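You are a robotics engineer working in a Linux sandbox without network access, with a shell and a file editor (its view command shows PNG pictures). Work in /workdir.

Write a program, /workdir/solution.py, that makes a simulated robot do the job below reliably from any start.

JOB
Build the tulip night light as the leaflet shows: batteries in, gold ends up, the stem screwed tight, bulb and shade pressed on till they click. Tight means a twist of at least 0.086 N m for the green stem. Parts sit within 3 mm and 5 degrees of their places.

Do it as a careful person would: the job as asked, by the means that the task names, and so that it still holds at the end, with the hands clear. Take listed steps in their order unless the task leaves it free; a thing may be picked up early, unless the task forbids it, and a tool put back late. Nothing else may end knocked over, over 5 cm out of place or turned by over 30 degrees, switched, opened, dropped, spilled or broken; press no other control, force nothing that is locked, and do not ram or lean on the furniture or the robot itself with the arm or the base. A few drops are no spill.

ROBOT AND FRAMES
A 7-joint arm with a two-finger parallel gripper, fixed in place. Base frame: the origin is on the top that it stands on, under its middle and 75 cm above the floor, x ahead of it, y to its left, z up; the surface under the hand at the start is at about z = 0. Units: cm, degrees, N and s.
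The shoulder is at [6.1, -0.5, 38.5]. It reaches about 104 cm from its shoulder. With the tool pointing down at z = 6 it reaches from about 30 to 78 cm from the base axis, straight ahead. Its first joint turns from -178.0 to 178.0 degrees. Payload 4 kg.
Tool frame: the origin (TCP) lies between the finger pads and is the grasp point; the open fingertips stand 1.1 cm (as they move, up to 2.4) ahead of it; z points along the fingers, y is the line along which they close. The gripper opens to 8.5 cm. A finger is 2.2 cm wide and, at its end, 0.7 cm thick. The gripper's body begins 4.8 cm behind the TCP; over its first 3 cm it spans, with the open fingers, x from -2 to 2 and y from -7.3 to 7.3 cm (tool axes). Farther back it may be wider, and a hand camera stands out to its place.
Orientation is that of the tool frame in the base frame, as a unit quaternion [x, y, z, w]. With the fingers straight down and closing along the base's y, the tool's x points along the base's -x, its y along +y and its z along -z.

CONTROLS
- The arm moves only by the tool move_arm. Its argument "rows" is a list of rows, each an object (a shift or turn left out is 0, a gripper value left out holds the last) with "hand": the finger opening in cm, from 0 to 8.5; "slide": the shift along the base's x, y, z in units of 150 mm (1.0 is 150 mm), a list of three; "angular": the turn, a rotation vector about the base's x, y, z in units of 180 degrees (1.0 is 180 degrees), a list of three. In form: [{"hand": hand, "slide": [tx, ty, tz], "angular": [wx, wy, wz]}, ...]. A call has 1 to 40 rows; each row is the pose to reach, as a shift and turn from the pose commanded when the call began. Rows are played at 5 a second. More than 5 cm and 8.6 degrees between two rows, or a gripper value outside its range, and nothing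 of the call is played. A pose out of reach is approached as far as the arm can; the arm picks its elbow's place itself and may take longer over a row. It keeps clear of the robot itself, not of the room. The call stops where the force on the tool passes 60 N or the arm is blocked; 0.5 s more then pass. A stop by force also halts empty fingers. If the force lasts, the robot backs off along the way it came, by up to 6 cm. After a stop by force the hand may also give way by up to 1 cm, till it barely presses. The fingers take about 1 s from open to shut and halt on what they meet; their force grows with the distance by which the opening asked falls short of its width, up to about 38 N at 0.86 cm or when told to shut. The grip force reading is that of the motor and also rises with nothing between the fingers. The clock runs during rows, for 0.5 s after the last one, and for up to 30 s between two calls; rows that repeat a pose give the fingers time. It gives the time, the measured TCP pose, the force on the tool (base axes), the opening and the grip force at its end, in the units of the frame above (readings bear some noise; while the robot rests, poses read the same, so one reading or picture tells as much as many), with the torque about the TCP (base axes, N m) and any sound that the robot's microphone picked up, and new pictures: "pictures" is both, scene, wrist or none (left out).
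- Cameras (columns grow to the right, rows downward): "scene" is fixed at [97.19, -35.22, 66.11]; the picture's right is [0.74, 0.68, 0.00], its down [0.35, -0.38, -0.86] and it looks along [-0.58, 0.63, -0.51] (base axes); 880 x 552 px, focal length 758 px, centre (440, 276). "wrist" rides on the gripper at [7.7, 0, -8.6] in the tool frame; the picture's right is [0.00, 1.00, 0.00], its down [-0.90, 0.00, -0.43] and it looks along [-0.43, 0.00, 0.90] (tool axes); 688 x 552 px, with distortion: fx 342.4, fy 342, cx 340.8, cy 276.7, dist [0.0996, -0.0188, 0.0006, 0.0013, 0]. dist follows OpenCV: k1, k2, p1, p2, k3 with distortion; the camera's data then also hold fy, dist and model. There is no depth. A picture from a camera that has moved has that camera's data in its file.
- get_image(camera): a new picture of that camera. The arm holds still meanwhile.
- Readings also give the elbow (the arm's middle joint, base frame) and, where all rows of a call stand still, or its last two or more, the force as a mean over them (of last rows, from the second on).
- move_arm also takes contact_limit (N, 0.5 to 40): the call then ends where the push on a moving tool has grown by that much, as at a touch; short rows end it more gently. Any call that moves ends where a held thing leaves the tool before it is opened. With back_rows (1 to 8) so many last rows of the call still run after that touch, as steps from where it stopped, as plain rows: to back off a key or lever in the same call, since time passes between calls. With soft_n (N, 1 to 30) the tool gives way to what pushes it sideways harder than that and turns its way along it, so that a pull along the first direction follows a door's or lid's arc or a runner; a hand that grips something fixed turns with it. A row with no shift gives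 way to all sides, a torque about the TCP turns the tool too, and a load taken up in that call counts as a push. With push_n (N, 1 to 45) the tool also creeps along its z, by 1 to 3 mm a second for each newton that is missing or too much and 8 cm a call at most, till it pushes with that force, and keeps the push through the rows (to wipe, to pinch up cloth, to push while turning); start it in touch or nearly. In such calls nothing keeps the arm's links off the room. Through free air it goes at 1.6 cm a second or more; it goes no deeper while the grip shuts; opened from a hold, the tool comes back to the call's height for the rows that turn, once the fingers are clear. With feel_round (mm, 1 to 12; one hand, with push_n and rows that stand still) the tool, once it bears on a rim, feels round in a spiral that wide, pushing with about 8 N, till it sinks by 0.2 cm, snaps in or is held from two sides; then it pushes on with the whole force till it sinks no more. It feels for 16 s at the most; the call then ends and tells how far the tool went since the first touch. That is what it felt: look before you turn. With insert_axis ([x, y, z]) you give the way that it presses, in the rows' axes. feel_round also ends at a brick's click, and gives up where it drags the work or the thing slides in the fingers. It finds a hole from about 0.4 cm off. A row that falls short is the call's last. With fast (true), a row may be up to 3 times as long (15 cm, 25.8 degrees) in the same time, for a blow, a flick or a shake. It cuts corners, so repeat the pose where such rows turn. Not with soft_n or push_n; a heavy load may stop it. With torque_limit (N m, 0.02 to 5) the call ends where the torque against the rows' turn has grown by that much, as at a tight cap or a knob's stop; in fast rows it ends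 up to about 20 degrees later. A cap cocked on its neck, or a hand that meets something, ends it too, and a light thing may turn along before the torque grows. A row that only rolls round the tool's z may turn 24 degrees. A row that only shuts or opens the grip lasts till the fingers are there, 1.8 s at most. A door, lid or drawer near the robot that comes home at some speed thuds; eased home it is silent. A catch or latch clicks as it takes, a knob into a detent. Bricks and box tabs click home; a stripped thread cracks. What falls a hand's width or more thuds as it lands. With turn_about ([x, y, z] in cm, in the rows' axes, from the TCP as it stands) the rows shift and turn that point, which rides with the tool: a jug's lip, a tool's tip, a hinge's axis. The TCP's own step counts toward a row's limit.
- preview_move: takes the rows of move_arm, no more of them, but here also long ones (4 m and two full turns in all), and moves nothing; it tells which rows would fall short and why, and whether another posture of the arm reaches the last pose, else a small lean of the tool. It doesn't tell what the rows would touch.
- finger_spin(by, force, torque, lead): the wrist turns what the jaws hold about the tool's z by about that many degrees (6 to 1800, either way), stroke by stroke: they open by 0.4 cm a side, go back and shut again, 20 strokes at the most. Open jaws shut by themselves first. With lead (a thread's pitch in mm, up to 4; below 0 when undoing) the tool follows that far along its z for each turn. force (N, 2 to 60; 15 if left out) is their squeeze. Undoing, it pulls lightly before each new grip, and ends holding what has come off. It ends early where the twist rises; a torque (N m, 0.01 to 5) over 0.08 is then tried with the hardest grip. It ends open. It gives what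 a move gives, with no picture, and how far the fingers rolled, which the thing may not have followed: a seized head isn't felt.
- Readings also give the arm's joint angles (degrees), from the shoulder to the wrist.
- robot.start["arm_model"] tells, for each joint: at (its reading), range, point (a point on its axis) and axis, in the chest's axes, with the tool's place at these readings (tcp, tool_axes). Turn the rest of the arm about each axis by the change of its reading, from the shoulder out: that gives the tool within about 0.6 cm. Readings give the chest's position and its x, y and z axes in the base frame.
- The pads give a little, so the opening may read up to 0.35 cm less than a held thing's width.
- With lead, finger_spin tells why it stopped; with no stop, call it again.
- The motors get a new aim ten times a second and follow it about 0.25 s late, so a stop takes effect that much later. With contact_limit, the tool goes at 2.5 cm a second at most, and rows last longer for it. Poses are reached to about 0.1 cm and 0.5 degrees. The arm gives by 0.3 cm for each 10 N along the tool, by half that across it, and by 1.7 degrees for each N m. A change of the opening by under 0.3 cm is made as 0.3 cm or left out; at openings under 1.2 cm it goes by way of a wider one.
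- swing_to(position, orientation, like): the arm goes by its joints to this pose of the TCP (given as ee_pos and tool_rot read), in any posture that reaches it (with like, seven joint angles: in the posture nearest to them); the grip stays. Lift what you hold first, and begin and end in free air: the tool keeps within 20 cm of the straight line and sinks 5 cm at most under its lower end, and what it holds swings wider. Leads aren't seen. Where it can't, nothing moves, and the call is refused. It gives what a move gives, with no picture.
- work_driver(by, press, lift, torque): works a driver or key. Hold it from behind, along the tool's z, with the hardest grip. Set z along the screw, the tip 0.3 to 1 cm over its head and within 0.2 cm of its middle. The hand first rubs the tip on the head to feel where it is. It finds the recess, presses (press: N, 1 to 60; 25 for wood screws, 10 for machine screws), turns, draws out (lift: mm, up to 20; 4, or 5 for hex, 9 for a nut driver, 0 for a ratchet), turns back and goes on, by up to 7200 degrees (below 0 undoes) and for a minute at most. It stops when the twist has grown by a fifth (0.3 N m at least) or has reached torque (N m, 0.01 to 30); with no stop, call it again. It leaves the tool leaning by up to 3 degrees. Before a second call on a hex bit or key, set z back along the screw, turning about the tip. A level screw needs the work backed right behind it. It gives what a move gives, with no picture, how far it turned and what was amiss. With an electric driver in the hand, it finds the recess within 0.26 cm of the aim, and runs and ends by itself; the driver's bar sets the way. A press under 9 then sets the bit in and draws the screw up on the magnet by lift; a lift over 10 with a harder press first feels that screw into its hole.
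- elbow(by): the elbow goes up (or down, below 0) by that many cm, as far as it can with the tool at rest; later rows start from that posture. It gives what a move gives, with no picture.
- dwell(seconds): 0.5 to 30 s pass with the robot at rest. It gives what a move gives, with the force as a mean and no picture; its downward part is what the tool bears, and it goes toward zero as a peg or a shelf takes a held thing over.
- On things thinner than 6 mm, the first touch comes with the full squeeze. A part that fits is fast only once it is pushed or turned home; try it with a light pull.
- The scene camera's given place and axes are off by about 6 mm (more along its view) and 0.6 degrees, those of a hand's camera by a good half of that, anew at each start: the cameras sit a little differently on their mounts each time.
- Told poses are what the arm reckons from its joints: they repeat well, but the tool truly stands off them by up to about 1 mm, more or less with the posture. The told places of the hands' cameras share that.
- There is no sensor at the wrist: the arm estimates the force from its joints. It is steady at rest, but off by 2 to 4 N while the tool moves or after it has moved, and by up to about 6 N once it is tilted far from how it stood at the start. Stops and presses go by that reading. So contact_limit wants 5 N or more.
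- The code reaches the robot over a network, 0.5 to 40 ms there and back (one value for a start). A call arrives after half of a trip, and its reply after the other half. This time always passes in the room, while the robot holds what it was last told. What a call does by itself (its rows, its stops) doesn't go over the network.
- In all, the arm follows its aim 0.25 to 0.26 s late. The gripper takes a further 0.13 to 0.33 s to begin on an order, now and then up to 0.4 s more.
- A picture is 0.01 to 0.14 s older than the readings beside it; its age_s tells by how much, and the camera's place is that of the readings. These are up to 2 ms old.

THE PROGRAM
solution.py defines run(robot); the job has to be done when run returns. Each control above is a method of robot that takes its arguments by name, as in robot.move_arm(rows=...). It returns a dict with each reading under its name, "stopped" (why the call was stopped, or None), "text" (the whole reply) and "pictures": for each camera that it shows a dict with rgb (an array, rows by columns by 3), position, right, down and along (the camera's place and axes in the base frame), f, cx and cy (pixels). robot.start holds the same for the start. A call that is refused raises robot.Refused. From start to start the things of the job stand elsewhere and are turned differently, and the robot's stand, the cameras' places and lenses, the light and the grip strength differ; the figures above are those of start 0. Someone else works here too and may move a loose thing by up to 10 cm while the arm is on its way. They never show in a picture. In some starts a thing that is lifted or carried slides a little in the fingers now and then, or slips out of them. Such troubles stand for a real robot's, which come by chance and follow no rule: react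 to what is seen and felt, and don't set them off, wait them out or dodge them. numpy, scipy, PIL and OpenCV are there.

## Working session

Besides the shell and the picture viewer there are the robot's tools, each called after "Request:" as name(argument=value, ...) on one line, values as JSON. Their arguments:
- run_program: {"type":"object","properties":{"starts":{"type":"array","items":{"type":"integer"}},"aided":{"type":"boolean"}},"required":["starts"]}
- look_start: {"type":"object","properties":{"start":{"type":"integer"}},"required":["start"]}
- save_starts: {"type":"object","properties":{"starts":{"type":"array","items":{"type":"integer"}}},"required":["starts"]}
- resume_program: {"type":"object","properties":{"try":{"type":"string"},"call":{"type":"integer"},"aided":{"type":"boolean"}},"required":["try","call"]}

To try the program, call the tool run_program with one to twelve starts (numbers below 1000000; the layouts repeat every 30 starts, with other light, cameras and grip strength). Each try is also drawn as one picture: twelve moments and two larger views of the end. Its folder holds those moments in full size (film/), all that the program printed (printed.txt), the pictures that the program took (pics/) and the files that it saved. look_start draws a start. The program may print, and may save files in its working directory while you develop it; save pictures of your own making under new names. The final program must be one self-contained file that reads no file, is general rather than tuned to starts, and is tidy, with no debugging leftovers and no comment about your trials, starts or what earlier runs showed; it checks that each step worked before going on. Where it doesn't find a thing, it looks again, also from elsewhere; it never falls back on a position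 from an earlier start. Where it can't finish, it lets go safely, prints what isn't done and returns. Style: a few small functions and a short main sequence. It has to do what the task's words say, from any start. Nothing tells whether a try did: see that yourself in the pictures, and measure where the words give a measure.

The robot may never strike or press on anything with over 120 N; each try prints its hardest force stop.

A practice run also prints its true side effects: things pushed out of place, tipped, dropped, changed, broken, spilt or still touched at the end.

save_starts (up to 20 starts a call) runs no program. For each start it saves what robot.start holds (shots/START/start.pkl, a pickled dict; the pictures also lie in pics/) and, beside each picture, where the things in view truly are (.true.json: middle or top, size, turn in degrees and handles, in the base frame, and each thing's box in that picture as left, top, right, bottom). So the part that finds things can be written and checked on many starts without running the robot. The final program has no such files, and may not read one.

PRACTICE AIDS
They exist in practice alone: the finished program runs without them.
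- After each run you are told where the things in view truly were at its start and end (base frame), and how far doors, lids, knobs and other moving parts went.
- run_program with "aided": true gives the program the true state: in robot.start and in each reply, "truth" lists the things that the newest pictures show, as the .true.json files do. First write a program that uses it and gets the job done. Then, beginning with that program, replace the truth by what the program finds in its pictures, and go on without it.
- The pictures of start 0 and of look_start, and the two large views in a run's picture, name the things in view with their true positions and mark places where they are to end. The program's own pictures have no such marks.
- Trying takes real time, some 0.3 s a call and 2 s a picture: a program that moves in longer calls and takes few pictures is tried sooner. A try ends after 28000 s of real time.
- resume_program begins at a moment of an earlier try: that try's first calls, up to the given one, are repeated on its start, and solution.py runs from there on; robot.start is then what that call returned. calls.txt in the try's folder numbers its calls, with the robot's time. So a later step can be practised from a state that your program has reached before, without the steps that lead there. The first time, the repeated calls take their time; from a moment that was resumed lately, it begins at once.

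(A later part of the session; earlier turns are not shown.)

```bash
cd /workdir && cat src/70_* src/80_* src/90_*
```

```text
# ---------------------------------------------------------------- taking things and setting them down

LEAN = 66  # the most that the fingers lean from straight down near the table
Grip = namedtuple("Grip", "tool site width opening mounts")


def lean(tool):
    return angle_between(tool[:3, 2], -Z)


def landings(thing, tool, width):
    """The attitudes in which a thing held like this can be set down; the nearer to standing, the cheaper."""
    changes = [turn_onto(thing.pose[:3, 2], Z), np.eye(4)]
    if tilt(thing.pose) > 135:
        changes += [turn(tool[:3, 1], 90), turn(tool[:3, 1], -90)]
    for change in changes:
        rest = pose(rotation=(change @ thing.pose)[:3, :3])
        rest[2, 3] = -moved(rest, thing.points())[:, 2].min()
        hand = rest @ inverse(thing.pose) @ tool
        if lean(hand) < LEAN and hand_points(hand, width)[:, 2].min() > 0.1:
            yield tilt(rest) / 9 + (lean(hand) / 45) ** 2, rest


def grips(worker, thing, skew):
    """The grips in which the pads get enough of a thing and the hand clears it and the table, each with a cost."""
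    body = thing.body()
    for rank, hold in enumerate(HOLDS[thing.kind]):
        site = thing.pose @ hold.site
        for spin, pitch, spare in itertools.product(range(0, 360, hold.step), range(-165, 181, 15), (0, 0.4)):
            square = site @ turn(Z, spin) @ turn(Y, pitch) @ shift(0, 0, hold.depth - finger_tip(hold.width))
            if lean(square) > LEAN:
                continue
            tool = about(site[:3, 3], turn(Z, skew)) @ square
            rise = shift(0, 0, spare + max(0, 0.15 - worker.table.height(hand_points(tool, hold.width))))
            tool, (across, _, along) = rise @ tool, moved(inverse(rise @ tool), site[:3, 3])
            bite = min(finger_tip(hold.width) - along, 1.1 - abs(across))
            cost = worker.arm.strain(tool) + worker.arm.strain(tool @ BACK)
            if bite < 0.25 or cost == math.inf or clearance(rise @ square, hold.width + 0.4, body) < 0.05:
                continue
            mounts = rank == pitch == spare == skew == 0 and tilt(thing.pose) < 12
            if not mounts:
                cost += 8 + min([cost for cost, _ in landings(thing, tool, hold.width)], default=math.inf)
            cost += (rank + (lean(tool) / 45) ** 2 + (tool[2, 1] / 0.3) ** 2 + 3 * ramp(bite, 1, 0) + abs(skew) / 10
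                     + rows_between(worker.arm.aim, tool, 4) / 20)
            for play, extra in ((2.4 + abs(skew) / 12, 0), (1.2, 1.5)):
                yield cost + extra, Grip(tool, site, hold.width, min(8.5, hold.width + play), mounts)


def choose_grip(worker, thing):
    """A grip from which a thing can be mounted, else one to bring it nearer to that."""
    body, obstacles = thing.body(), worker.table.obstacles(thing)

    def surcharge(grip):
        way = [grip.tool, *straight(grip.tool, grip.tool @ BACK, 1.5)]
        if min(clearance(tool, grip.opening, body) for tool in way) < 0.2:
            return math.inf
        return worker.crowding(way, grip.opening, obstacles)

    for skews in ([0], [-20, 20, -40, 40, -60, 60, 90]):
        grip = cheapest([option for skew in skews for option in grips(worker, thing, skew)], surcharge)[1]
        if grip:
            return grip
    raise Trouble(f"the {thing.kind} can't be gripped where it is")


def take(worker, thing):
    """Pick a thing up; gives whether it can be mounted from this grip."""
    arm = worker.arm
    for _ in range(4):
        worker.inspect(thing)
        grip, seen = choose_grip(worker, thing), thing.pose
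        worker.go(grip.tool @ BACK, grip.opening)
        if worker.check(thing):
            break
    else:
        raise Trouble(f"the {thing.kind} doesn't stay where it is")
    worker.must(arm.line(thing.pose @ inverse(seen) @ grip.tool, 1.5, contact_limit=8))
    arm.grip(0)
    if not -0.7 < arm.width - grip.width < 0.5:
        worker.let_go(grip.opening)
        raise Trouble(f"the fingers missed the {thing.kind}")
    grasp = inverse(arm.tool) @ thing.pose
    site = grasp @ inverse(seen) @ grip.site
    worker.held, worker.grasp, worker.width = thing, shift(0, -site[1, 3], 0) @ grasp, arm.width
    worker.must(arm.line(shift(0, 0, 4) @ arm.aim, 1.5))
    worker.check_grasp(worker.look())
    return grip.mounts


def spots(worker, thing):
    """Places on the mat with room round them and in easy reach, cheapest first."""
    table, radius, options = worker.table, norm(thing.points()[:, :2]).max(), []
    others = cKDTree(table.obstacles(thing)[:, :2])
    for x, y in itertools.product(np.arange(-24, 24.1, 1.5), np.arange(-15, 12.1, 1.5)):
        spot = moved(table.mat, [x, y, MAT[2]])
        reach, way = norm((spot - worker.arm.shoulder)[:2]), norm((spot - thing.pose[:3, 3])[:2])
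        if table.inside(spot) > radius + 0.5:
            options.append((((reach - 48) / 14) ** 2 + 12 * ramp(others.query(spot[:2])[0] - radius, 8, 0) ** 2
                            + way / (0.6 if thing.kind == "pot" else 30), spot))
    return sorted(options, key=lambda pair: pair[0])[:30]


def set_down(worker):
    """Set the held thing on a free place on the mat, standing if the grip allows."""
    arm, thing, load = worker.arm, worker.held, worker.load()
    obstacles, options = worker.table.obstacles(thing), []
    _, rest = min(landings(thing, thing.pose @ inverse(worker.grasp), worker.width), key=lambda pair: pair[0],
                  default=(0, pose([0, 0, 1], thing.pose[:3, :3])))
    for (cost, spot), yaw in itertools.product(spots(worker, thing), range(-180, 180, 20)):
        tool = shift(spot) @ turn(Z, yaw) @ rest @ inverse(worker.grasp)
        options.append((cost + arm.strain(tool) + arm.strain(tool @ BACK)
                        + abs(yaw) / (4 if thing.kind == "pot" else 200), tool))
    tool = cheapest(options, lambda tool: worker.crowding(
        [tool, tool @ BACK, shift(0, 0, 3) @ tool], min(8.5, worker.width + 1.6), obstacles, load))[1]
    if tool is None:
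        raise Trouble(f"there is no room to set the {thing.kind} down")
    worker.go(shift(0, 0, 3) @ tool)
    worker.check_grasp(worker.look())
    low = worker.table.height(moved(arm.aim, worker.load()))
    worker.must(arm.line(shift(0, 0, 0.6 - low) @ arm.aim, 1))
    arm.line(shift(0, 0, -0.65) @ arm.aim, 0.15, contact_limit=6)
    worker.let_go()


# ---------------------------------------------------------------- the steps of the leaflet

def screw(arm):
    """Turn the stem down its thread till a second try finds it tight as well."""
    turned, tight = 0, 0
    for _ in range(8):
        stopped = not arm.call("finger_spin", by=720, force=15, torque=0.12, lead=1)
        rolled = abs(arm.state["fingers rolled"])
        turned, tight = turned + rolled, stopped and "twist" in arm.state["stopped"] and (tight * (rolled < 90) + 1)
        if tight == 2 and turned > 720:
            return
        if tight == 2:
            arm.call("finger_spin", by=-turned - 180, force=30, lead=-1)
            turned, tight = 0, 0
    raise Trouble("the stem doesn't get tight")


def press(arm):
    """Push harder step by step till the part clicks home, then ease off."""
    for force in (12, 17, 21, 24, 27, 30, 30):
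        if "snap" not in arm.heard:
            arm.call("move_arm", rows=[{}] * 8, push_n=force)
    arm.call("move_arm", rows=[{}] * 6, push_n=2)
    if "snap" not in arm.heard:
        raise Trouble("no click was heard")


# Heights of the part's foot above the pot's: where it meets the lamp, from where it is in, how far it is lowered
# and where it ends. Then its place across the pot, the colours that it covers, and how it is made fast.
Step = namedtuple("Step", "kind entry inside lowered seat x covers fasten")
STEPS = [
    Step("battery", POT_TOP, 3.6, 2.5, 1.9, HOLE_OFFSET, ["blue"], None),
    Step("battery", POT_TOP, 3.6, 2.5, 1.9, -HOLE_OFFSET, ["blue"], None),
    Step("cover", 9.7, 5.7, 5.2, 5.2, 0, ["gold", "hole", "dark"], None),
    Step("stem", 9.7, 9.25, 8.9, 8.6, 0, [], screw),
    Step("ring", 18.6, 12.0, 10.4, 10.4, 0, [], None),
    Step("bulb", 18.6, 18.0, 17.6, 17.6, 0, ["gold"], press),
    Step("shade", 20.6, 18.6, 18.1, 18.1, 0, ["yellow", "dark"], press),
]


def on_lamp(worker, lamp, step, height, spin):
    """The tool's pose that holds the part in line with its seat, at a height."""
    return lamp.pose @ shift(step.x, 0, height) @ turn(Z, spin) @ inverse(worker.grasp)


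def choose_spin(worker, lamp, step):
    """How to turn the held part about its axis so that the hand has room at the lamp."""
    arm, body, others, options = worker.arm, lamp.body(), worker.table.obstacles(worker.held, lamp), []
    for spin in range(0, 360, 15 if worker.held.is_round() else 180):
        low, high = (on_lamp(worker, lamp, step, height, spin) for height in (step.inside - 0.4, step.entry + 5))
        cost = arm.strain(low) + arm.strain(high) + 20 * ramp(clearance(low, worker.width, body), 0.6, 0)
        if step.fasten is screw:
            cost += abs(arm.posture(low)[6] + 80) / 10
        options.append((cost, (spin, low)))
    best = cheapest(options, lambda option: worker.crowding([option[1]], worker.width + 1.6, others))[1]
    if best is None:
        raise Trouble(f"the {step.kind} can't be brought to the lamp")
    return best[0]


def line_up(worker, lamp, step):
    """Bring the held part just over its seat, looking from aside and then in line; gives its spin."""
    for _ in range(4):
        spin = choose_spin(worker, lamp, step)
        aside = on_lamp(worker, lamp, step, step.entry + 5.5, spin) @ shift(-4, 0, 0)
        worker.go(worker.arm.raised(aside, 0))
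        if worker.check(lamp):
            worker.go(on_lamp(worker, lamp, step, step.entry + 1.5, spin))
            if worker.check(lamp):
                return spin
        worker.inspect(lamp)
    raise Trouble("the lamp doesn't stay where it is")


def insert(worker, lamp, step):
    """Lower the held part onto its seat; where it bears on a rim, line it up anew, then feel for the way in."""
    arm = worker.arm

    def height():
        return (inverse(lamp.pose) @ arm.tool @ worker.grasp)[2, 3]

    for feel in (False, True):
        spin = line_up(worker, lamp, step)
        axis = worker.grasp[:3, 2]
        if step.fasten and (angle_between(axis, -Z) > 5 or norm(np.cross(worker.grasp[:3, 3], axis)) > 0.35):
            raise Trouble(f"the {step.kind} sits askew in the fingers")
        depth = next((height for height in np.arange(step.lowered, step.inside, 0.1)
                      if clearance(on_lamp(worker, lamp, step, height, spin), worker.width, lamp.body()) > 0.2),
                     step.inside - 0.1)
        worker.must(arm.line(on_lamp(worker, lamp, step, step.entry + 0.8, spin), 0.5))
        arm.aim, arm.heard = arm.tool, ""
        for goal in (step.entry + 0.3, depth):
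            arm.line(on_lamp(worker, lamp, step, goal, spin), 0.25, contact_limit=6)
        if feel and height() > step.inside:
            arm.call("move_arm", rows=[{}] * 4, push_n=9, feel_round=4)
        if arm.width < worker.width - 0.8:
            worker.check_grasp(worker.look())
        if height() < step.inside:
            return
        arm.line(shift(0, 0, step.entry + 1.5 - height()) @ arm.aim, 1)
    raise Trouble(f"the {step.kind} doesn't go in")


def seated(worker, lamp, part, step):
    """Look whether a part sits in its place; if it does, it becomes part of the lamp."""
    table, views, before = worker.table, [], (lamp.pieces, part.pieces)
    lamp.pieces, part.pieces = ([piece for piece in pieces if piece[0] not in step.covers] for pieces in before)
    seat = shift(step.x, 0, step.seat)
    for _ in range(3):
        part.pose = lamp.pose @ seat
        views.append(worker.look_at(part.middle(), 28, 35, views, lamp))
        sights = [table.sight(view, part) for view in views]
        fit(part, sights, (0.12, 0.12, 0.6, 2, 2, 6))
        off = inverse(lamp.pose @ seat) @ part.pose
        if overlap(part, sights) > SEEN and norm(off[:3, 3]) < 0.3 and norm(turn_vector(off)) < 5:
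            lamp.pieces += [(colour, moved(seat @ turn(Z, heading(off[:3, 0])), points))
                            for colour, points in part.pieces]
            table.things.remove(part)
            lamp.sights = [table.sight(view, lamp) for view in views]
            return True
    lamp.pieces, part.pieces = before
    return False


def recover(worker):
    """Lift the hand clear and set down what it still holds."""
    try:
        worker.arm.line(shift(0, 0, 3) @ worker.arm.aim)
        if worker.held:
            worker.check_grasp(worker.look())
            set_down(worker)
    except Trouble as trouble:
        print(trouble)


def mount(worker, lamp, step):
    """Do one step, standing the part up or fetching it nearer first where that is needed."""
    part = next(thing for thing in worker.table.things if thing.kind == step.kind)
    for _ in range(9):
        try:
            if worker.held or not take(worker, part):
                set_down(worker)
                continue
            insert(worker, lamp, step)
            try:
                if step.fasten:
                    step.fasten(worker.arm)
            finally:
                worker.let_go()
            if seated(worker, lamp, part, step):
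                return
            print(f"the {step.kind} doesn't sit in its place")
        except Trouble as trouble:
            print(trouble)
            recover(worker)
    raise Trouble(f"the {step.kind} could not be mounted")


# ---------------------------------------------------------------- the job

MOUNT = (0.3, 0.3, 0.3, 0.4, 0.4, 0.4)  # slack of the hand's camera on its mount


def survey(worker, pot):
    """Find the mat and the things on the table, and learn from the pot how the hand's camera sits."""
    arm, table = worker.arm, worker.table
    places = [moved(table.mat, [x, 0, 0]) for x in (-12, 12)]
    clear = arm.raised(pose(moved(table.mat, [0, -10, arm.aim[2, 3]]), arm.aim[:3, :3]), 33)
    worker.must(arm.line(clear, 4) and arm.swing(worker.viewpoint(places[0], 50, 15)))
    views = [worker.look(), worker.look_at(places[1], 50, 15)]
    table.mat = find_mat(views, arm.shoulder)[0]
    for thing in table.things:
        table.search(thing, views)
    for _ in range(3):
        worker.inspect(pot)
        close = [pot.sights[-1].view]
        for distance, slant in ((24, 20), (30, 35), (24, 25)):
            close.append(worker.look_at(pot.middle(), distance, slant, close, pot))
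        sights = [table.sight(view, pot) for view in close]
        if all(overlap(pot, [sight]) > SEEN for sight in sights):
            break
    else:
        raise Trouble("the pot can't be seen clearly")
    pot.sights = sights
    fit(pot, sights, LOOSE + MOUNT)
    table.refine(pot)
    if tilt(pot.pose) < 1:
        fit(pot, sights, FLAT + MOUNT, reaches=(4, 3, 2))
    table.review(close[-1], pot)


def steady(worker, pot):
    """Move the pot if it doesn't stand well on the mat or the arm can't work above it."""
    for _ in range(4):
        foot = pot.pose[:3, 3]
        tools = [shift(*foot[:2], height) @ turn(Z, heading(foot)) @ DOWN for height in (6, 32)]
        if worker.table.inside(foot) > 3.5 and sum(map(worker.arm.strain, tools)) < 4:
            return
        try:
            take(worker, pot)
            set_down(worker)
        except Trouble as trouble:
            print(trouble)
            recover(worker)
        worker.inspect(pot)


def run(robot):
    lamp, left = Thing("pot"), list(STEPS)
    worker = Worker(robot, [lamp, Thing("stand"), *(Thing(step.kind) for step in STEPS)])
    try:
        survey(worker, lamp)
        steady(worker, lamp)
        while left:
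            mount(worker, lamp, left[0])
            left.pop(0)
        print("The night light is built.")
    except Trouble as trouble:
        recover(worker)
        print(f"Stopped because {trouble}. Not mounted: {', '.join(step.kind for step in left)}.")
```

```bash
cd /workdir && cat dev/build.sh dev/proxy.py dev/m2.py dev/m3.py dev/rec.py; ls runs; ls start0/pics
```

```text
#!/bin/bash
# build.sh [dev main file]: concatenates the parts into solution.py
cd /workdir
if [ -n "$1" ]; then cat src/*.py dev/proxy.py "$@" > solution.py; else cat src/*.py > solution.py; fi
python3 -m py_compile solution.py && wc -l solution.py


# ---- development only
import pickle, time, traceback
np.set_printoptions(precision=2, suppress=True, linewidth=200)
def LOG(*a):
    with open('log.txt','a') as f: print(*a,file=f)
class Proxy:
    def __init__(s,robot):
        s._r=robot; s.start=robot.start; s.Refused=robot.Refused; s.n=0; s.rec=[]; s.truth=robot.start.get('truth'); s.last=robot.start
        s._keep('start',{},robot.start)
    def _keep(s,name,k,r):
        d={a:b for a,b in r.items() if a!='pictures'}; d['pictures']={}
        for c,p in (r.get('pictures') or {}).items():
            q=dict(p); q['png']=cv2.imencode('.png',q.pop('rgb'))[1]; d['pictures'][c]=q
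        d['state']={a:s.last[a] for a in ('ee_pos','tool_rot','gripper_width','time')}
        with open('rec.pkl','ab') as f: pickle.dump((s.n,name,k,d),f)
    def __getattr__(s,name):
        def f(**k):
            try: r=getattr(s._r,name)(**k)
            except s.Refused as e:
                LOG(s.n,name,'REFUSED',e); raise
            s.n+=1
            if r.get('truth'): s.truth=r['truth']
            if 'ee_pos' in r: s.last=r
            s._keep(name,k,r)
            if name=='preview_move':
                if 'would fall short' in r['text']: LOG(s.n,'preview',r['text'][:300].replace('\n',' '))
            elif name=='get_image': LOG(s.n,'picture')
            else:
                extra=[l for l in r['text'].split('\n') if not l.startswith(('time','ee_pos','tool_rot','contact_force:','moment:','gripper_','joint','elbow','chest','pictures'))]
                LOG(s.n,name,{a:(b if a!='rows' else len(b)) for a,b in k.items() if a not in('position','orientation','like')},'t%.0f'%r['time'],np.array(r['ee_pos']),'F',r['contact_force'],'w%.2f'%r['gripper_width'],'q',[round(q) for q in r['joint angles']],' | '.join(extra)[:260])
            return r
        return f
def true_things(truth):
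    if isinstance(truth,dict): truth=truth.get('things',truth)
    return truth or []
HEIGHT=dict(pot=9.7,battery=5.0,cover=3.4,stem=10.0,ring=6.4,bulb=3.0,shade=5.3,stand=1.8)
def true_error(truth,thing):
    c=[x for x in true_things(truth) if x['name'].endswith(thing.kind) and (thing.kind!='stand' or 'battery' in x['name'])]
    if thing.pose is None: return '%s NONE %s'%(thing.kind,[x['centre'] for x in c])
    m=moved(thing.pose,[0,0,HEIGHT[thing.kind]/2])
    s='%s %s tilt %.1f'%(thing.kind,m,tilt(thing.pose))
    if not c: return s
    x=min(c,key=lambda x:norm(m-x['centre']))
    return s+' ERR %s true tilt %.0f'%(m-x['centre'],x['tilt'])+(' dyaw %.0f'%((heading(thing.pose[:,0])-x['yaw']+90)%180-90) if thing.kind in('pot','ring') else '')
_run=run
def fresh(R):
    if R.truth is None: return []
    return true_things(R._r.preview_move(rows=[dict(slide=[0,0,0])]).get('truth'))
def wrap(owner,name,after):
    f=getattr(owner,name) if owner else globals()[name]
    def g(*a,**k):
        t0=time.process_time()
        try: r=f(*a,**k)
        except Trouble as e:
            LOG('  !!',name,'TROUBLE',e); raise
        try: LOG('  >>',name,after(r,*a,**k),'[%.1fs]'%(time.process_time()-t0))
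        except Exception: LOG('  >> log failure',name,traceback.format_exc()[-300:])
        return r
    setattr(owner,name,g) if owner else globals().__setitem__(name,g)
def run(robot):
    R=Proxy(robot); TR=lambda: true_things(R.truth)
    def q(t,s): return 'ov %.2f'%overlap(t,s) if t.pose is not None else ''
    wrap(Table,'search',lambda r,T,t,v:(true_error(TR(),t),'lead %.2f'%r,q(t,t.sights),len(v)))
    wrap(Table,'update',lambda r,T,t,v:(r,true_error(TR(),t),q(t,t.sights[-1:])))
    wrap(Worker,'inspect',lambda r,w,t:(true_error(TR(),t),q(t,t.sights[-1:])))
    wrap(Worker,'check_grasp',lambda r,w,v:(true_error(TR(),w.held),q(w.held,[w.table.sight(v,w.held)]),'grasp %s axis %s'%(w.grasp[:3,3],w.grasp[:3,2])))
    wrap(None,'choose_grip',lambda g,w,t:(t.kind,'mounts' if g.mounts else 'RESTAGE','lean %.0f'%lean(g.tool),'w',g.width,g.opening,'%s'%g.tool[:3,3]))
    wrap(None,'survey',lambda r,w,p:(true_error(TR(),p),'mount %s %s'%(w.camera.mount[:3,3],turn_vector(w.camera.mount))))
    wrap(None,'seated',lambda r,w,l,p,s:(r,true_error(TR(),p),'off %s %s'%((inverse(l.pose@shift(s.x,0,s.seat))@p.pose)[:3,3],turn_vector(inverse(l.pose)@p.pose))))
    for n in ('set_down','insert','mount','steady','recover'): wrap(None,n,lambda r,*a:'')
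    try: _run(R)
    except Exception:
        LOG(traceback.format_exc()); print(traceback.format_exc()[-900:])
    print('time',R.last['time'],'calls',R.n)
def run(robot):
    R=Proxy(robot)
    R.start=dict(robot.start); R.start.setdefault('arm_model',pickle.load(open('/workdir/shots/2/start.pkl','rb'))['arm_model'])
    arm=Arm(R)
    def tell(tag):
        T={x['name'].split()[-1]:x for x in true_things(robot.preview_move(rows=[dict(slide=[0,0,0])])['truth'])}
        LOG('   ',tag,'M',arm.state['moment'],'axis',arm.tool[:3,2]*57.3,*[(k,T[k]['centre'],T[k]['yaw'],T[k]['tilt']) for k in ('stem','pot') if k in T])
    arm.call('move_arm',rows=[{}],pictures='both'); tell('start')
    base=arm.tool; axis=shift(63.0,30.5,base[2,3])@turn(Z,heading(base[:,0]))@DOWN
    arm.grip(2.2)
    for i in range(12):
        arm.aim=arm.tool; arm.line(axis); tell('centred')
        arm.call('finger_spin',by=[120,120,150,180,240,240][min(i,5)],force=15,torque=0.13,lead=[1,4][i>0]); tell('spun')
import pickle,glob,sys,os,json,time
SRC=''.join(open(f).read() for f in sorted(glob.glob('/workdir/src/*.py')))+open('/workdir/dev/proxy.py').read()
exec(SRC)
def records(run):
    out=[]
    with open(f'/workdir/runs/{run}/rec.pkl','rb') as f:
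        while True:
            try: out.append(pickle.load(f))
            except EOFError: return out
def pic(d,cam='wrist'):
    p=dict(d['pictures'][cam]); p['rgb']=cv2.imdecode(p['png'],1); return p
def tool_of(d): return pose(d['ee_pos'],Rotation.from_quat(d['tool_rot']).as_matrix())
def grid(ims,n,path='/tmp/a.png'):
    h=max(i.shape[0] for i in ims); w=max(i.shape[1] for i in ims)
    m=-(-len(ims)//n); W=np.zeros((h*m,w*n,3),np.uint8)
    for k,i in enumerate(ims): W[(k//n)*h:(k//n)*h+i.shape[0],(k%n)*w:(k%n)*w+i.shape[1]]=i
    cv2.imwrite(path,W[:,:,::-1])
def show(view): return (255*np.clip(view.rgb*0.75,0,1)**0.65).astype(np.uint8)
class Fake:
    def __init__(s,start): s.start=dict(start); s.start['pictures']={c:pic(start,c) for c in start['pictures']}
def replay(run,kinds=('pot','stand','cover','shade','stem','ring','battery','battery','bulb')):
    R=records(run); things=[Thing(k) for k in kinds]; w=Worker(Fake(R[0][3]),things); views=[]
    for n,name,k,d in R[1:]:
        if name=='get_image' and 'wrist' in d['pictures']:
            p=pic(d); tool=told_pose(p)@inverse(w.eye)
            v=View(p,w.camera,moved(tool,box_corners(hand_boxes(d['state']['gripper_width'])[:4]))); v.n=n; v.truth=d.get('truth'); v.tool=tool; views.append(v)
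    return w,things,views
def overlay(view,things,table=None,scale=1,edge=False):
    im=cv2.resize(show(view),None,fx=scale,fy=scale,interpolation=cv2.INTER_CUBIC)
    for t in things:
        if t.pose is None: continue
        s=table.sight(view,t) if table else Sight(view,np.ones(view.size[::-1],bool))
        for c,sp,m,nn in outline(t,s):
            for p in m: cv2.circle(im,tuple(np.round((p+.5)*scale-.5).astype(int)),0 if scale<3 else 1,(255,0,0),-1)
        if edge:
            for r in edges(t,s,2):
                if r[7]>.05: cv2.circle(im,tuple(np.round((r[5:7]+.5)*scale-.5).astype(int)),0 if scale<3 else 1,(0,255,255),-1)
    return im
def crop(im,view,point,half,scale=1):
    c=((view.project(np.array(point,float))+.5)*scale).astype(int); h=half*scale
    im=cv2.copyMakeBorder(im,h,h,h,h,cv2.BORDER_CONSTANT); c=np.clip(c,0,np.array(im.shape[1::-1])-2*h)
    return im[c[1]:c[1]+2*h,c[0]:c[0]+2*h]
def true_thing(x):
    k=x['name'].split()[-1]; t=Thing(k)
    t.pose=shift(x['centre'])@turn(Z,x['yaw'])@turn(Y,x['tilt'])@shift(0,0,-HEIGHT[k]/2)
    if x['tilt']==0: t.pose[2,3]=x['foot_top_z'][0]
    return t
def truths(views):
    out={}
    for v in views:
        for x in true_things(v.truth):
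            k=x['name'].split()[-1]
            if k in HOLDS or x['name']=='battery stand': out[(k,round(x['centre'][0]/3),round(x['centre'][1]/3))]=x
    return [true_thing(x) for x in out.values()]
003_start33
005_start0
006_start0
007_start0
008_start27
008_start5
009_start27
010_start27
011_start17
011_start26
011_start3
012_start2
012_start21
013_start2
014_start2
000_scene.json
000_scene.png
000_wrist.json
000_wrist.png
```

View /workdir/start0/pics/000_scene.png

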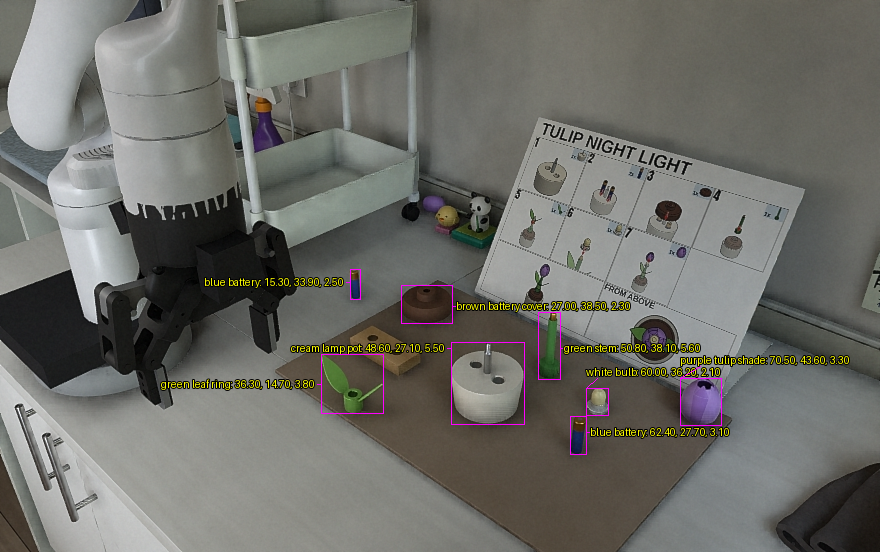

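```bash
cd /workdir && cut -c1-330 runs/014_start2/log.txt | head -70; sed -n '/^13[0-9] /,/^16[0-9] /p' runs/012_start2/log.txt | cut -c1-260 | head -50
```

```text
1 move_arm {'rows': 1, 'pictures': 'both'} t243 [63.16 30.38 17.38] F [-1.0, 1.8, 2.4] w1.16 q [27, 59, 1, 54, -3, 68, -75] mean force: [-1.14, 1.74, 2.49]
    start M [-0.1, 0.14, 0.07] axis [ -1.34   1.49 -57.27] ('stem', [63.1, 30.4, 14.6], -15.0, 1) ('pot', [63.0, 30.4, 5.5], 72.0, 1)
2 move_arm {'rows': 2} t244 [63.19 30.26 17.29] F [0.2, 0.6, 0.9] w2.15 q [27, 59, 1, 54, -3, 68, -75] mean force: [-0.39, 0.91, 0.88]
3 move_arm {'rows': 2} t245 [63.04 30.57 17.39] F [-0.6, -1.3, 0.5] w2.15 q [29, 58, 2, 55, -2, 67, -76] 
    centred M [0.09, -0.21, 0.13] axis [ -0.06   0.15 -57.3 ] ('stem', [63.0, 30.5, 14.6], -15.0, 0) ('pot', [63.0, 30.5, 5.5], 72.0, 0)
4 finger_spin {'by': 120, 'force': 15, 'torque': 0.13, 'lead': 1} t261 [63.05 30.43 17.4 ] F [0.2, -0.6, 0.3] w1.83 q [29, 58, 3, 55, -3, 67, -75] mean force: [0.29, -0.6, 0.55] | fingers rolled: 120.0 | strokes: 3
    spun M [0.04, 0.27, 0.04] axis [ -0.1    0.05 -57.3 ] ('stem', [63.0, 30.5, 14.6], -135.0, 0) ('pot', [63.0, 30.5, 5.5], 72.0, 0)
5 move_arm {'rows': 2} t262 [63.05 30.43 17.39] F [0.1, -0.6, 0.3] w1.83 q [29, 58, 3, 55, -3, 67, -75] 
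    centred M [0.05, 0.26, 0.05] axis [ -0.1    0.05 -57.3 ] ('stem', [63.0, 30.5, 14.6], -135.0, 0) ('pot', [63.0, 30.5, 5.5], 72.0, 0)
6 finger_spin {'by': 120, 'force': 15, 'torque': 0.13, 'lead': 4} t279 [63.01 30.48 17.37] F [0.3, -0.1, -1.1] w1.83 q [30, 58, 5, 56, -5, 67, -75] mean force: [0.16, -0.03, -1.2] | fingers rolled: 120.0 | strokes: 3
    spun M [-0.08, 0.14, 0.16] axis [ -0.01   0.26 -57.3 ] ('stem', [63.0, 30.5, 14.5], 104.0, 0) ('pot', [63.0, 30.5, 5.5], 72.0, 0)
7 move_arm {'rows': 2} t280 [63.01 30.49 17.36] F [-0.3, -0.2, -0.5] w1.83 q [30, 58, 5, 55, -4, 67, -75] 
    centred M [-0.04, 0.03, 0.03] axis [  0.31  -0.14 -57.3 ] ('stem', [63.0, 30.5, 14.5], 104.0, 0) ('pot', [63.0, 30.5, 5.5], 72.0, 0)
8 finger_spin {'by': 150, 'force': 15, 'torque': 0.13, 'lead': 4} t297 [63.02 30.47 17.29] F [1.1, 1.6, 0.6] w1.83 q [33, 58, 13, 55, -12, 68, -101] mean force: [1.07, 1.61, 0.6] | fingers rolled: 150.0 | strokes: 3
    spun M [-0.33, 0.19, -0.07] axis [  0.02  -0.16 -57.3 ] ('stem', [63.0, 30.5, 14.5], -46.0, 0) ('pot', [63.0, 30.5, 5.5], 72.0, 0)
9 move_arm {'rows': 6} t299 [62.94 30.49 17.32] F [0.1, -0.1, -0.2] w1.83 q [31, 58, 6, 55, -6, 67, -74] 
    centred M [-0.19, 0.1, 0.01] axis [  0.01  -0.26 -57.3 ] ('stem', [63.0, 30.5, 14.5], -46.0, 0) ('pot', [63.0, 30.5, 5.5], 72.0, 0)
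10 finger_spin {'by': 180, 'force': 15, 'torque': 0.13, 'lead': 4} t318 [62.99 30.53 17.23] F [-0.3, -0.8, -0.7] w1.83 q [31, 58, 8, 55, -7, 67, -73] mean force: [-0.2, -0.85, -0.78] | fingers rolled: 180.0 | strokes: 3
    spun M [0.03, 0.03, 0.09] axis [  0.16  -0.2  -57.3 ] ('stem', [63.0, 30.5, 14.4], 134.0, 0) ('pot', [63.0, 30.5, 5.5], 72.0, 0)
11 move_arm {'rows': 2} t319 [62.95 30.51 17.35] F [-0.3, -0.3, -2.7] w1.83 q [31, 58, 8, 55, -7, 67, -73] 
    centred M [0.03, 0.06, 0.08] axis [  0.16  -0.2  -57.3 ] ('stem', [63.0, 30.5, 14.4], 134.0, 0) ('pot', [63.0, 30.5, 5.5], 72.0, 0)
12 finger_spin {'by': 240, 'force': 15, 'torque': 0.13, 'lead': 4} t339 [62.97 30.53 17.23] F [0.8, -0.6, 0.3] w1.83 q [37, 59, 22, 56, -20, 68, -126] mean force: [0.82, -0.63, 0.39] | fingers rolled: 240.0 | strokes: 3
    spun M [0.03, 0.11, -0.2] axis [  0.07  -0.09 -57.3 ] ('stem', [63.0, 30.5, 14.4], -106.0, 0) ('pot', [63.0, 30.5, 5.5], 72.0, 0)
13 move_arm {'rows': 9} t342 [63.   30.48 17.42] F [-0.9, 0.2, 0.1] w1.83 q [32, 58, 9, 55, -8, 67, -73] 
    centred M [-0.22, 0.02, -0.09] axis [  0.   -0.  -57.3] ('stem', [63.0, 30.5, 14.4], -106.0, 0) ('pot', [63.0, 30.5, 5.5], 72.0, 0)
14 finger_spin {'by': 240, 'force': 15, 'torque': 0.13, 'lead': 4} t362 [63.03 30.62 17.24] F [0.1, -0.7, -0.8] w1.83 q [37, 59, 22, 56, -21, 68, -126] mean force: [-0.04, -0.61, -0.15] | fingers rolled: 240.0 | strokes: 3
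    spun M [0.11, 0.11, -0.1] axis [  0.12   0.23 -57.3 ] ('stem', [63.0, 30.5, 14.3], 14.0, 0) ('pot', [63.0, 30.5, 5.5], 72.0, 0)
15 move_arm {'rows': 10} t364 [63.01 30.47 17.41] F [0.9, 0.3, -0.5] w1.83 q [32, 58, 10, 55, -9, 67, -72] 
    centred M [-0.16, 0.19, -0.16] axis [  0.01  -0.26 -57.3 ] ('stem', [63.0, 30.5, 14.3], 14.0, 0) ('pot', [63.0, 30.5, 5.5], 72.0, 0)
16 finger_spin {'by': 240, 'force': 15, 'torque': 0.13, 'lead': 4} t384 [62.94 30.58 17.31] F [0.0, 0.8, 0.6] w1.83 q [37, 59, 23, 56, -21, 69, -126] mean force: [0.36, 1.11, 0.54] | fingers rolled: 240.0 | strokes: 3
    spun M [-0.35, 0.2, 0.05] axis [  0.    0.  -57.3] ('stem', [63.0, 30.5, 14.2], 133.0, 0) ('pot', [63.0, 30.5, 5.5], 71.0, 0)
17 move_arm {'rows': 10} t387 [62.98 30.47 17.34] F [1.3, 0.4, 0.4] w1.83 q [32, 58, 10, 55, -9, 67, -72] 
    centred M [-0.04, 0.27, -0.09] axis [  0.07  -0.41 -57.3 ] ('stem', [63.0, 30.5, 14.2], 133.0, 0) ('pot', [63.0, 30.5, 5.5], 71.0, 0)
18 finger_spin {'by': 240, 'force': 15, 'torque': 0.13, 'lead': 4} t413 [62.98 30.62 17.29] F [-0.2, 0.3, 0.2] w1.83 q [27, 59, -4, 54, 4, 67, -13] mean force: [-0.19, 0.36, 0.14] | fingers rolled: 158.0 | strokes: 4 | stopped: the twist at the wrist rose to the torque asked for
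    spun M [-0.16, -0.1, 0.03] axis [ -0.21  -0.15 -57.3 ] ('stem', [62.9, 30.6, 14.2], -35.0, 0) ('pot', [62.9, 30.6, 5.5], 69.0, 0)
19 move_arm {'rows': 10} t416 [63.04 30.48 17.4 ] F [1.0, 0.1, 0.0] w1.83 q [32, 58, 11, 55, -10, 67, -72] 
    centred M [-0.22, 0.28, -0.05] axis [  0.06  -0.15 -57.3 ] ('stem', [62.9, 30.6, 14.2], -35.0, 0) ('pot', [62.9, 30.6, 5.5], 69.0, 0)
20 finger_spin {'by': 240, 'force': 15, 'torque': 0.13, 'lead': 4} t427 [63.02 30.43 17.38] F [-0.9, -0.6, 0.3] w1.83 q [32, 58, 11, 56, -10, 67, -73] mean force: [-0.73, -0.48, 0.3] | fingers rolled: 1.0 | strokes: 2 | stopped: the twist at the wrist rose to the torque asked for
    spun M [0.08, -0.03, 0.0] axis [  0.1   -0.05 -57.3 ] ('stem', [62.9, 30.6, 14.2], -37.0, 0) ('pot', [62.9, 30.6, 5.5], 69.0, 0)
21 move_arm {'rows': 2} t428 [62.96 30.51 17.39] F [0.4, 0.4, 0.1] w1.83 q [32, 58, 11, 55, -10, 67, -72] 
    centred M [0.04, 0.03, -0.1] axis [  0.1   -0.05 -57.3 ] ('stem', [62.9, 30.6, 14.2], -37.0, 0) ('pot', [62.9, 30.6, 5.5], 69.0, 0)
22 finger_spin {'by': 240, 'force': 15, 'torque': 0.13, 'lead': 4} t440 [63.06 30.38 17.36] F [-0.1, -0.8, -1.3] w1.83 q [32, 58, 11, 56, -10, 67, -73] mean force: [0.05, -0.66, -1.29] | fingers rolled: 1.0 | strokes: 2 | stopped: the twist at the wrist rose to the torque asked for
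    spun M [-0.05, -0.06, 0.06] axis [  0.1   -0.05 -57.3 ] ('stem', [62.9, 30.6, 14.2], -37.0, 0) ('pot', [62.9, 30.6, 5.5], 69.0, 0)
23 move_arm {'rows': 2} t440 [63.01 30.46 17.36] F [-0.7, 0.6, -0.1] w1.83 q [32, 58, 11, 56, -10, 67, -72] 
    centred M [-0.34, -0.02, 0.12] axis [  0.1   -0.05 -57.3 ] ('stem', [62.9, 30.6, 14.2], -37.0, 0) ('pot', [62.9, 30.6, 5.5], 69.0, 0)
24 finger_spin {'by': 240, 'force': 15, 'torque': 0.13, 'lead': 4} t452 [62.99 30.46 17.36] F [0.1, 0.6, -0.3] w1.83 q [32, 58, 11, 56, -10, 67, -73] mean force: [0.26, 0.6, -0.28] | fingers rolled: 2.0 | strokes: 2 | stopped: the twist at the wrist rose to the torque asked for
    spun M [-0.27, 0.04, -0.06] axis [  0.16  -0.2  -57.3 ] ('stem', [62.9, 30.6, 14.2], -37.0, 0) ('pot', [62.9, 30.6, 5.5], 69.0, 0)
25 move_arm {'rows': 2} t453 [62.96 30.47 17.42] F [-0.5, 0.4, -0.6] w1.83 q [32, 58, 10, 56, -10, 67, -71] 
    centred M [-0.2, -0.1, 0.0] axis [  0.05   0.1  -57.3 ] ('stem', [62.9, 30.6, 14.2], -37.0, 0) ('pot', [62.9, 30.6, 5.5], 69.0, 0)
26 finger_spin {'by': 240, 'force': 15, 'torque': 0.13, 'lead': 4} t464 [62.93 30.54 17.34] F [0.1, 0.1, 0.3] w1.83 q [32, 58, 11, 55, -10, 67, -73] mean force: [-0.03, 0.19, 0.31] | fingers rolled: 1.0 | strokes: 2 | stopped: the twist at the wrist rose to the torque asked for
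    spun M [-0.03, 0.14, -0.01] axis [ -0.1    0.05 -57.3 ] ('stem', [62.9, 30.6, 14.2], -38.0, 0) ('pot', [62.9, 30.6, 5.5], 69.0, 0)
130 move_arm {'rows': 5} t211 [45.11 26.94 19.71] F [1.0, 0.2, 1.1] w8.47 q [34, 36, 0, 97, 0, 46, -28] 
131 picture
  >> search ('stem [41.8  26.58  5.83] tilt 0.5 ERR [ 0.1  -0.02  0.23] true tilt 0', 'lead 0.25', 'ov 0.72', 2) [0.7s]
  >> inspect ('stem [41.68 26.56  5.6 ] tilt 0.3 ERR [-0.02 -0.04  0.  ] true tilt 0', 'ov 0.72') [1.2s]
  >> choose_grip ('stem', 'mounts', 'lean 0', 'w', 1.2, 3.5999999999999996, '[41.69 26.55  8.14]') [0.9s]
132 move_arm {'rows': 2} t215 [45.13 26.93 19.72] F [1.1, 0.1, -0.1] w3.60 q [34, 36, 0, 97, 0, 46, -28] mean force: [1.1, 0.1, 0.12]
133 move_arm {'rows': 4} t216 [41.67 26.55 14.12] F [0.1, -0.4, 1.3] w3.60 q [35, 40, -2, 106, 2, 35, -24] 
134 picture
  >> update (True, 'stem [41.67 26.55  5.61] tilt 0.2 ERR [-0.03 -0.05  0.01] true tilt 0', 'ov 0.73') [0.1s]
135 move_arm {'rows': 5, 'contact_limit': 8} t219 [41.66 26.5   8.08] F [-0.2, -0.7, 0.9] w3.60 q [35, 47, -2, 107, 3, 26, -24] 
136 move_arm {'rows': 2} t221 [41.64 26.52  8.19] F [-0.1, -0.2, 0.1] w1.16 q [35, 47, -2, 107, 3, 26, -24] mean force: [-0.1, -0.33, 0.29]
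137 move_arm {'rows': 4} t222 [41.69 26.53 12.16] F [-0.2, 0.1, -0.4] w1.16 q [35, 42, -2, 106, 2, 32, -24] 
138 picture
  >> check_grasp ('stem [41.62 26.49  9.62] tilt 1.0 ERR [-0.08 -0.01  0.02] true tilt 0', 'ov 0.96', 'grasp [ 0.07 -0.06  7.52] axis [-0.02  0.   -1.  ]') [0.2s]
139 move_arm {'rows': 4} t224 [41.63 26.57 19.54] F [0.3, 0.9, -0.5] w1.16 q [34, 34, -3, 104, 2, 43, -24] 
140 swing_to {} t227 [60.37 33.39 23.41] F [-1.9, 1.1, -1.4] w1.16 q [31, 54, 1, 53, -2, 73, -79] 
141 picture
  >> check_grasp ('stem [60.32 33.48 20.68] tilt 0.4 ERR [-0.08  0.08 -0.02] true tilt 1', 'ov 0.96', 'grasp [ 0.08 -0.03  7.73] axis [-0.03 -0.   -1.  ]') [0.2s]
  >> update (True, 'pot [63.07 30.52  5.49] tilt 0.7 ERR [ 0.07  0.02 -0.01] true tilt 0 dyaw -1', 'ov 0.96') [0.1s]
142 move_arm {'rows': 3} t229 [63.32 30.38 19.63] F [-0.3, -0.2, 0.7] w1.16 q [27, 58, 0, 51, -2, 72, -75] 
143 picture
  >> check_grasp ('stem [63.26 30.46 16.93] tilt 0.8 ERR [-0.04  0.06  0.03] true tilt 2', 'ov 0.95', 'grasp [ 0.1  -0.04  7.71] axis [-0.02 -0.   -1.  ]') [0.2s]
  >> update (True, 'pot [63.07 30.51  5.49] tilt 0.6 ERR [ 0.07  0.01 -0.01] true tilt 0 dyaw -1', 'ov 0.98') [0.1s]
144 move_arm {'rows': 3} t230 [63.21 30.37 18.86] F [1.5, 0.4, 0.3] w1.16 q [27, 58, 0, 52, -2, 71, -75] 
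145 move_arm {'rows': 4, 'contact_limit': 6} t232 [63.25 30.47 18.3 ] F [0.6, 0.1, 0.4] w1.16 q [28, 58, 0, 53, -2, 69, -75] 
146 move_arm {'rows': 6, 'contact_limit': 6} t233 [63.17 30.47 17.85] F [-0.9, -0.8, -0.5] w1.16 q [28, 59, 1, 53, -2, 69, -75] stopped in row 6: the force on the tool changed by as much as was asked; the commanded pose now lies on the row's line, as far along
147 move_arm {'rows': 3} t234 [63.2  30.5  19.63] F [1.0, 0.3, -0.9] w1.16 q [28, 57, 1, 52, -2, 71, -75] 
148 move_arm {'rows': 3} t236 [60.71 33.5  23.74] F [-0.1, -0.7, -0.6] w1.16 q [31, 54, 1, 51, -2, 76, -79] 
149 picture
  >> check_grasp ('stem [60.62 33.59 20.98] tilt 0.6 ERR [-0.08  0.09 -0.02] true tilt 2', 'ov 0.96', 'grasp [ 0.07 -0.02  7.75] axis [-0.03 -0.   -1.  ]') [0.2s]
  >> update (True, 'pot [63.09 30.52  5.46] tilt 0.4 ERR [ 0.09  0.02 -0.04] true tilt 0 dyaw -1', 'ov 0.96') [0.1s]
150 move_arm {'rows': 3} t237 [63.22 30.37 19.63] F [-0.1, -0.6, -0.2] w1.16 q [27, 57, 1, 52, -3, 71, -75] 
151 picture
  >> check_grasp ('stem [63.16 30.44 16.92] tilt 0.6 ERR [-0.04  0.04  0.02] true tilt 2', 'ov 0.95', 'grasp [ 0.1  -0.02  7.73] axis [-0.03 -0.   -1.  ]') [0.2s]
  >> update (True, 'pot [63.07 30.5   5.47] tilt 0.5 ERR [ 0.07  0.   -0.03] true tilt 0 dyaw -1', 'ov 0.97') [0.1s]
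152 move_arm {'rows': 3} t239 [63.24 30.38 18.85] F [-0.9, 0.8, -0.7] w1.16 q [27, 58, 1, 53, -3, 70, -75] 
153 move_arm {'rows': 4, 'contact_limit': 6} t240 [63.17 30.3  18.41] F [0.1, 1.9, 0.2] w1.16 q [27, 58, 1, 53, -3, 69, -75] 
154 move_arm {'rows': 6, 'contact_limit': 6} t242 [63.15 30.38 17.37] F [-1.1, 1.8, 2.4] w1.16 q [27, 59, 1, 54, -3, 68, -75] 
  >> insert  [1.8s]
155 finger_spin {'by': 720, 'force': 15, 'torque': 0.12, 'lead': 1} t300 [63.19 30.57 17.63] F [0.4, 0.4, -0.2] w1.83 q [30, 59, 7, 53, -8, 70, -73] mean force: [0.0, 0.15, -0.08] | fingers rolled: 720.0 | strokes: 6
156 finger_spin {'by': 720, 'force': 15, 'torque': 0.12, 'lead': 1} t360 [63.34 31.08 18.19] F [-1.0, 0.7, -1.2] w1.88 q [30, 59, 8, 51, -10, 71, -72] mean force: [-1.05, 0.4, -1.28] | fingers rolled: 720.0 | strokes: 6
157 finger_spin {'by': 720, 'force': 15, 'torque': 0.12, 'lead': 1} t394 [63.22 30.78 18.14] F [-2.7, 1.2, -0.9] w0.00 q [16, 63, -30, 50, 26, 74, 103] mean force: [-2.3, 0.87, -1.4] | fingers rolled: 160.0 | strokes: 3 | stopped: the grip shut on nothing
158 finger_spin {'by': 720, 'force': 15, 'torque': 0.12, 'lead': 1} t396 [63.11 30.8  18.12] F [-2.4, 1.2, -1.7] w0.00 q [16, 63, -30, 50, 26, 73, 103] mean force: [-2.62, 1.25, -1.19] | fingers rolled: 0.0 | strokes: 0 | stopped: the jaws are shut, and hold n
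159 finger_spin {'by': 720, 'force': 15, 'torque': 0.12, 'lead': 1} t398 [63.01 30.83 18.14] F [-1.4, 0.8, -1.9] w0.00 q [16, 62, -30, 51, 25, 73, 103] mean force: [-2.05, 0.79, -1.48] | fingers rolled: 0.0 | strokes: 0 | stopped: the jaws are shut, and hold n
160 finger_spin {'by': 720, 'force': 15, 'torque': 0.12, 'lead': 1} t400 [63.   30.84 18.15] F [-1.2, 0.4, -1.0] w0.00 q [16, 62, -30, 51, 26, 73, 103] mean force: [-1.36, 0.44, -1.1] | fingers rolled: 0.0 | strokes: 0 | stopped: the jaws are shut, and hold no
```

```bash
cd /workdir && grep -n -B7 -A3 "left the tool" runs/012_start*/log.txt | cut -c1-250; cat runs/012_start2/printed.txt runs/012_start21/printed.txt; ls runs/012_start2; nproc
```

```text
runs/012_start2/log.txt-109-  >> search ('stand NONE [[32.6, 24.7, 1.5]]', 'lead 0.00', '', 1) [0.0s]
runs/012_start2/log.txt-110-68 move_arm {'rows': 5, 'contact_limit': 8} t120 [25.92 39.65  5.48] F [0.1, -1.0, 0.5] w5.48 q [62, 50, -2, 107, 4, 22, -22] 
runs/012_start2/log.txt-111-69 move_arm {'rows': 2} t121 [25.94 39.63  5.53] F [-1.0, 1.0, 0.4] w3.07 q [62, 50, -2, 108, 4, 22, -22] mean force: [-0.74, 0.43, 0.37]
runs/012_start2/log.txt-112-70 move_arm {'rows': 4} t123 [25.89 39.66  9.49] F [-0.1, -0.2, -0.6] w3.07 q [62, 45, -2, 108, 4, 27, -22] 
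runs/012_start2/log.txt-113-71 picture
runs/012_start2/log.txt-114-  >> check_grasp ('cover [25.93 39.65  6.37] tilt 0.1 ERR [ 0.03 -0.05  0.07] true tilt 0', 'ov 0.92', 'grasp [ 0.03 -0.02  4.8 ] axis [ 0.01 -0.01 -1.  ]') [0.2s]
runs/012_start2/log.txt-115-72 move_arm {'rows': 4} t124 [25.95 39.66 16.51] F [-0.7, 0.3, -0.5] w3.07 q [61, 36, -3, 106, 3, 37, -21] 
runs/012_start2/log.txt:116:73 swing_to {} t126 [40.77 38.52 18.05] F [5.8, -4.0, 1.1] w0.00 q [47, 42, -2, 90, 3, 48, -20] heard: thud | stopped: the held thing left the tool; the commanded pose is now the measured one
runs/012_start2/log.txt:117:  !! insert TROUBLE the arm stopped on its way: the held thing left the tool; the commanded pose is now the measured one
runs/012_start2/log.txt-118-74 move_arm {'rows': 3} t127 [39.92 39.11 20.98] F [0.6, 0.1, -1.3] w0.00 q [47, 39, -3, 88, 2, 52, -20] 
runs/012_start2/log.txt-119-75 picture
runs/012_start2/log.txt-120-  !! check_grasp TROUBLE the cover slipped out of the fingers
--
runs/012_start2/log.txt-188-119 picture
runs/012_start2/log.txt-189-  >> update (True, 'stem [41.9  26.55  5.61] tilt 0.2 ERR [-0.   -0.05  0.01] true tilt 0', 'ov 0.73') [0.1s]
runs/012_start2/log.txt-190-120 move_arm {'rows': 6, 'contact_limit': 8} t199 [41.89 26.52  8.15] F [-0.6, -0.6, 0.2] w3.65 q [35, 47, -2, 107, 2, 27, -24] 
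runs/012_start2/log.txt-191-121 move_arm {'rows': 2} t201 [41.88 26.55  8.16] F [1.0, 0.4, 0.6] w1.19 q [35, 47, -2, 107, 2, 26, -23] mean force: [0.65, 0.22, 0.43]
runs/012_start2/log.txt-192-122 move_arm {'rows': 4} t202 [41.92 26.58 12.13] F [0.0, 0.1, 0.2] w1.19 q [35, 42, -2, 106, 2, 32, -23] 
runs/012_start2/log.txt-193-123 picture
runs/012_start2/log.txt-194-  >> check_grasp ('stem [41.82 26.54  9.59] tilt 1.2 ERR [-0.08 -0.06 -0.01] true tilt 0', 'ov 0.99', 'grasp [ 0.03 -0.04  7.54] axis [-0.02 -0.   -1.  ]') [0.2s]
runs/012_start2/log.txt:195:124 move_arm {'rows': 4} t204 [41.91 26.58 19.54] F [1.0, 2.2, 0.0] w0.00 q [34, 34, -3, 103, 2, 43, -23] heard: thud | stopped in row 4: the held thing left the tool; the commanded pose is now the measured one
runs/012_start2/log.txt:196:  !! insert TROUBLE the arm stopped on its way: stopped in row 4: the held thing left the tool; the commanded pose is now the measured one
runs/012_start2/log.txt-197-125 move_arm {'rows': 3} t205 [41.95 26.57 22.54] F [0.4, -0.5, -0.5] w0.00 q [34, 31, -3, 102, 2, 48, -23] 
runs/012_start2/log.txt-198-126 picture
runs/012_start2/log.txt-199-  !! check_grasp TROUBLE the stem slipped out of the fingers
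the arm stopped on its way: the held thing left the tool; the commanded pose is now the measured one
the cover slipped out of the fingers
the fingers missed the cover
the arm stopped on its way: stopped in row 4: the held thing left the tool; the commanded pose is now the measured one
the stem slipped out of the fingers
the stem doesn't get tight
the stem can't be seen clearly
the stem can't be seen clearly
the stem can't be seen clearly
the stem can't be seen clearly
the stem can't be seen clearly
the stem can't be seen clearly
the stem can't be seen clearly
Stopped because the stem could not be mounted. Not mounted: stem, ring, bulb, shade.
time 1103.7 calls 490
the fingers missed the bulb
the bulb sits askew in the fingers
the bulb sits askew in the fingers
the bulb sits askew in the fingers
the bulb sits askew in the fingers
the bulb sits askew in the fingers
the bulb sits askew in the fingers
the bulb sits askew in the fingers
the bulb sits askew in the fingers
Stopped because the bulb could not be mounted. Not mounted: bulb, shade.
time 687.1 calls 367
calls.txt
film
film.png
log.txt
pics
printed.txt
rec.pkl
solution.py
2
```

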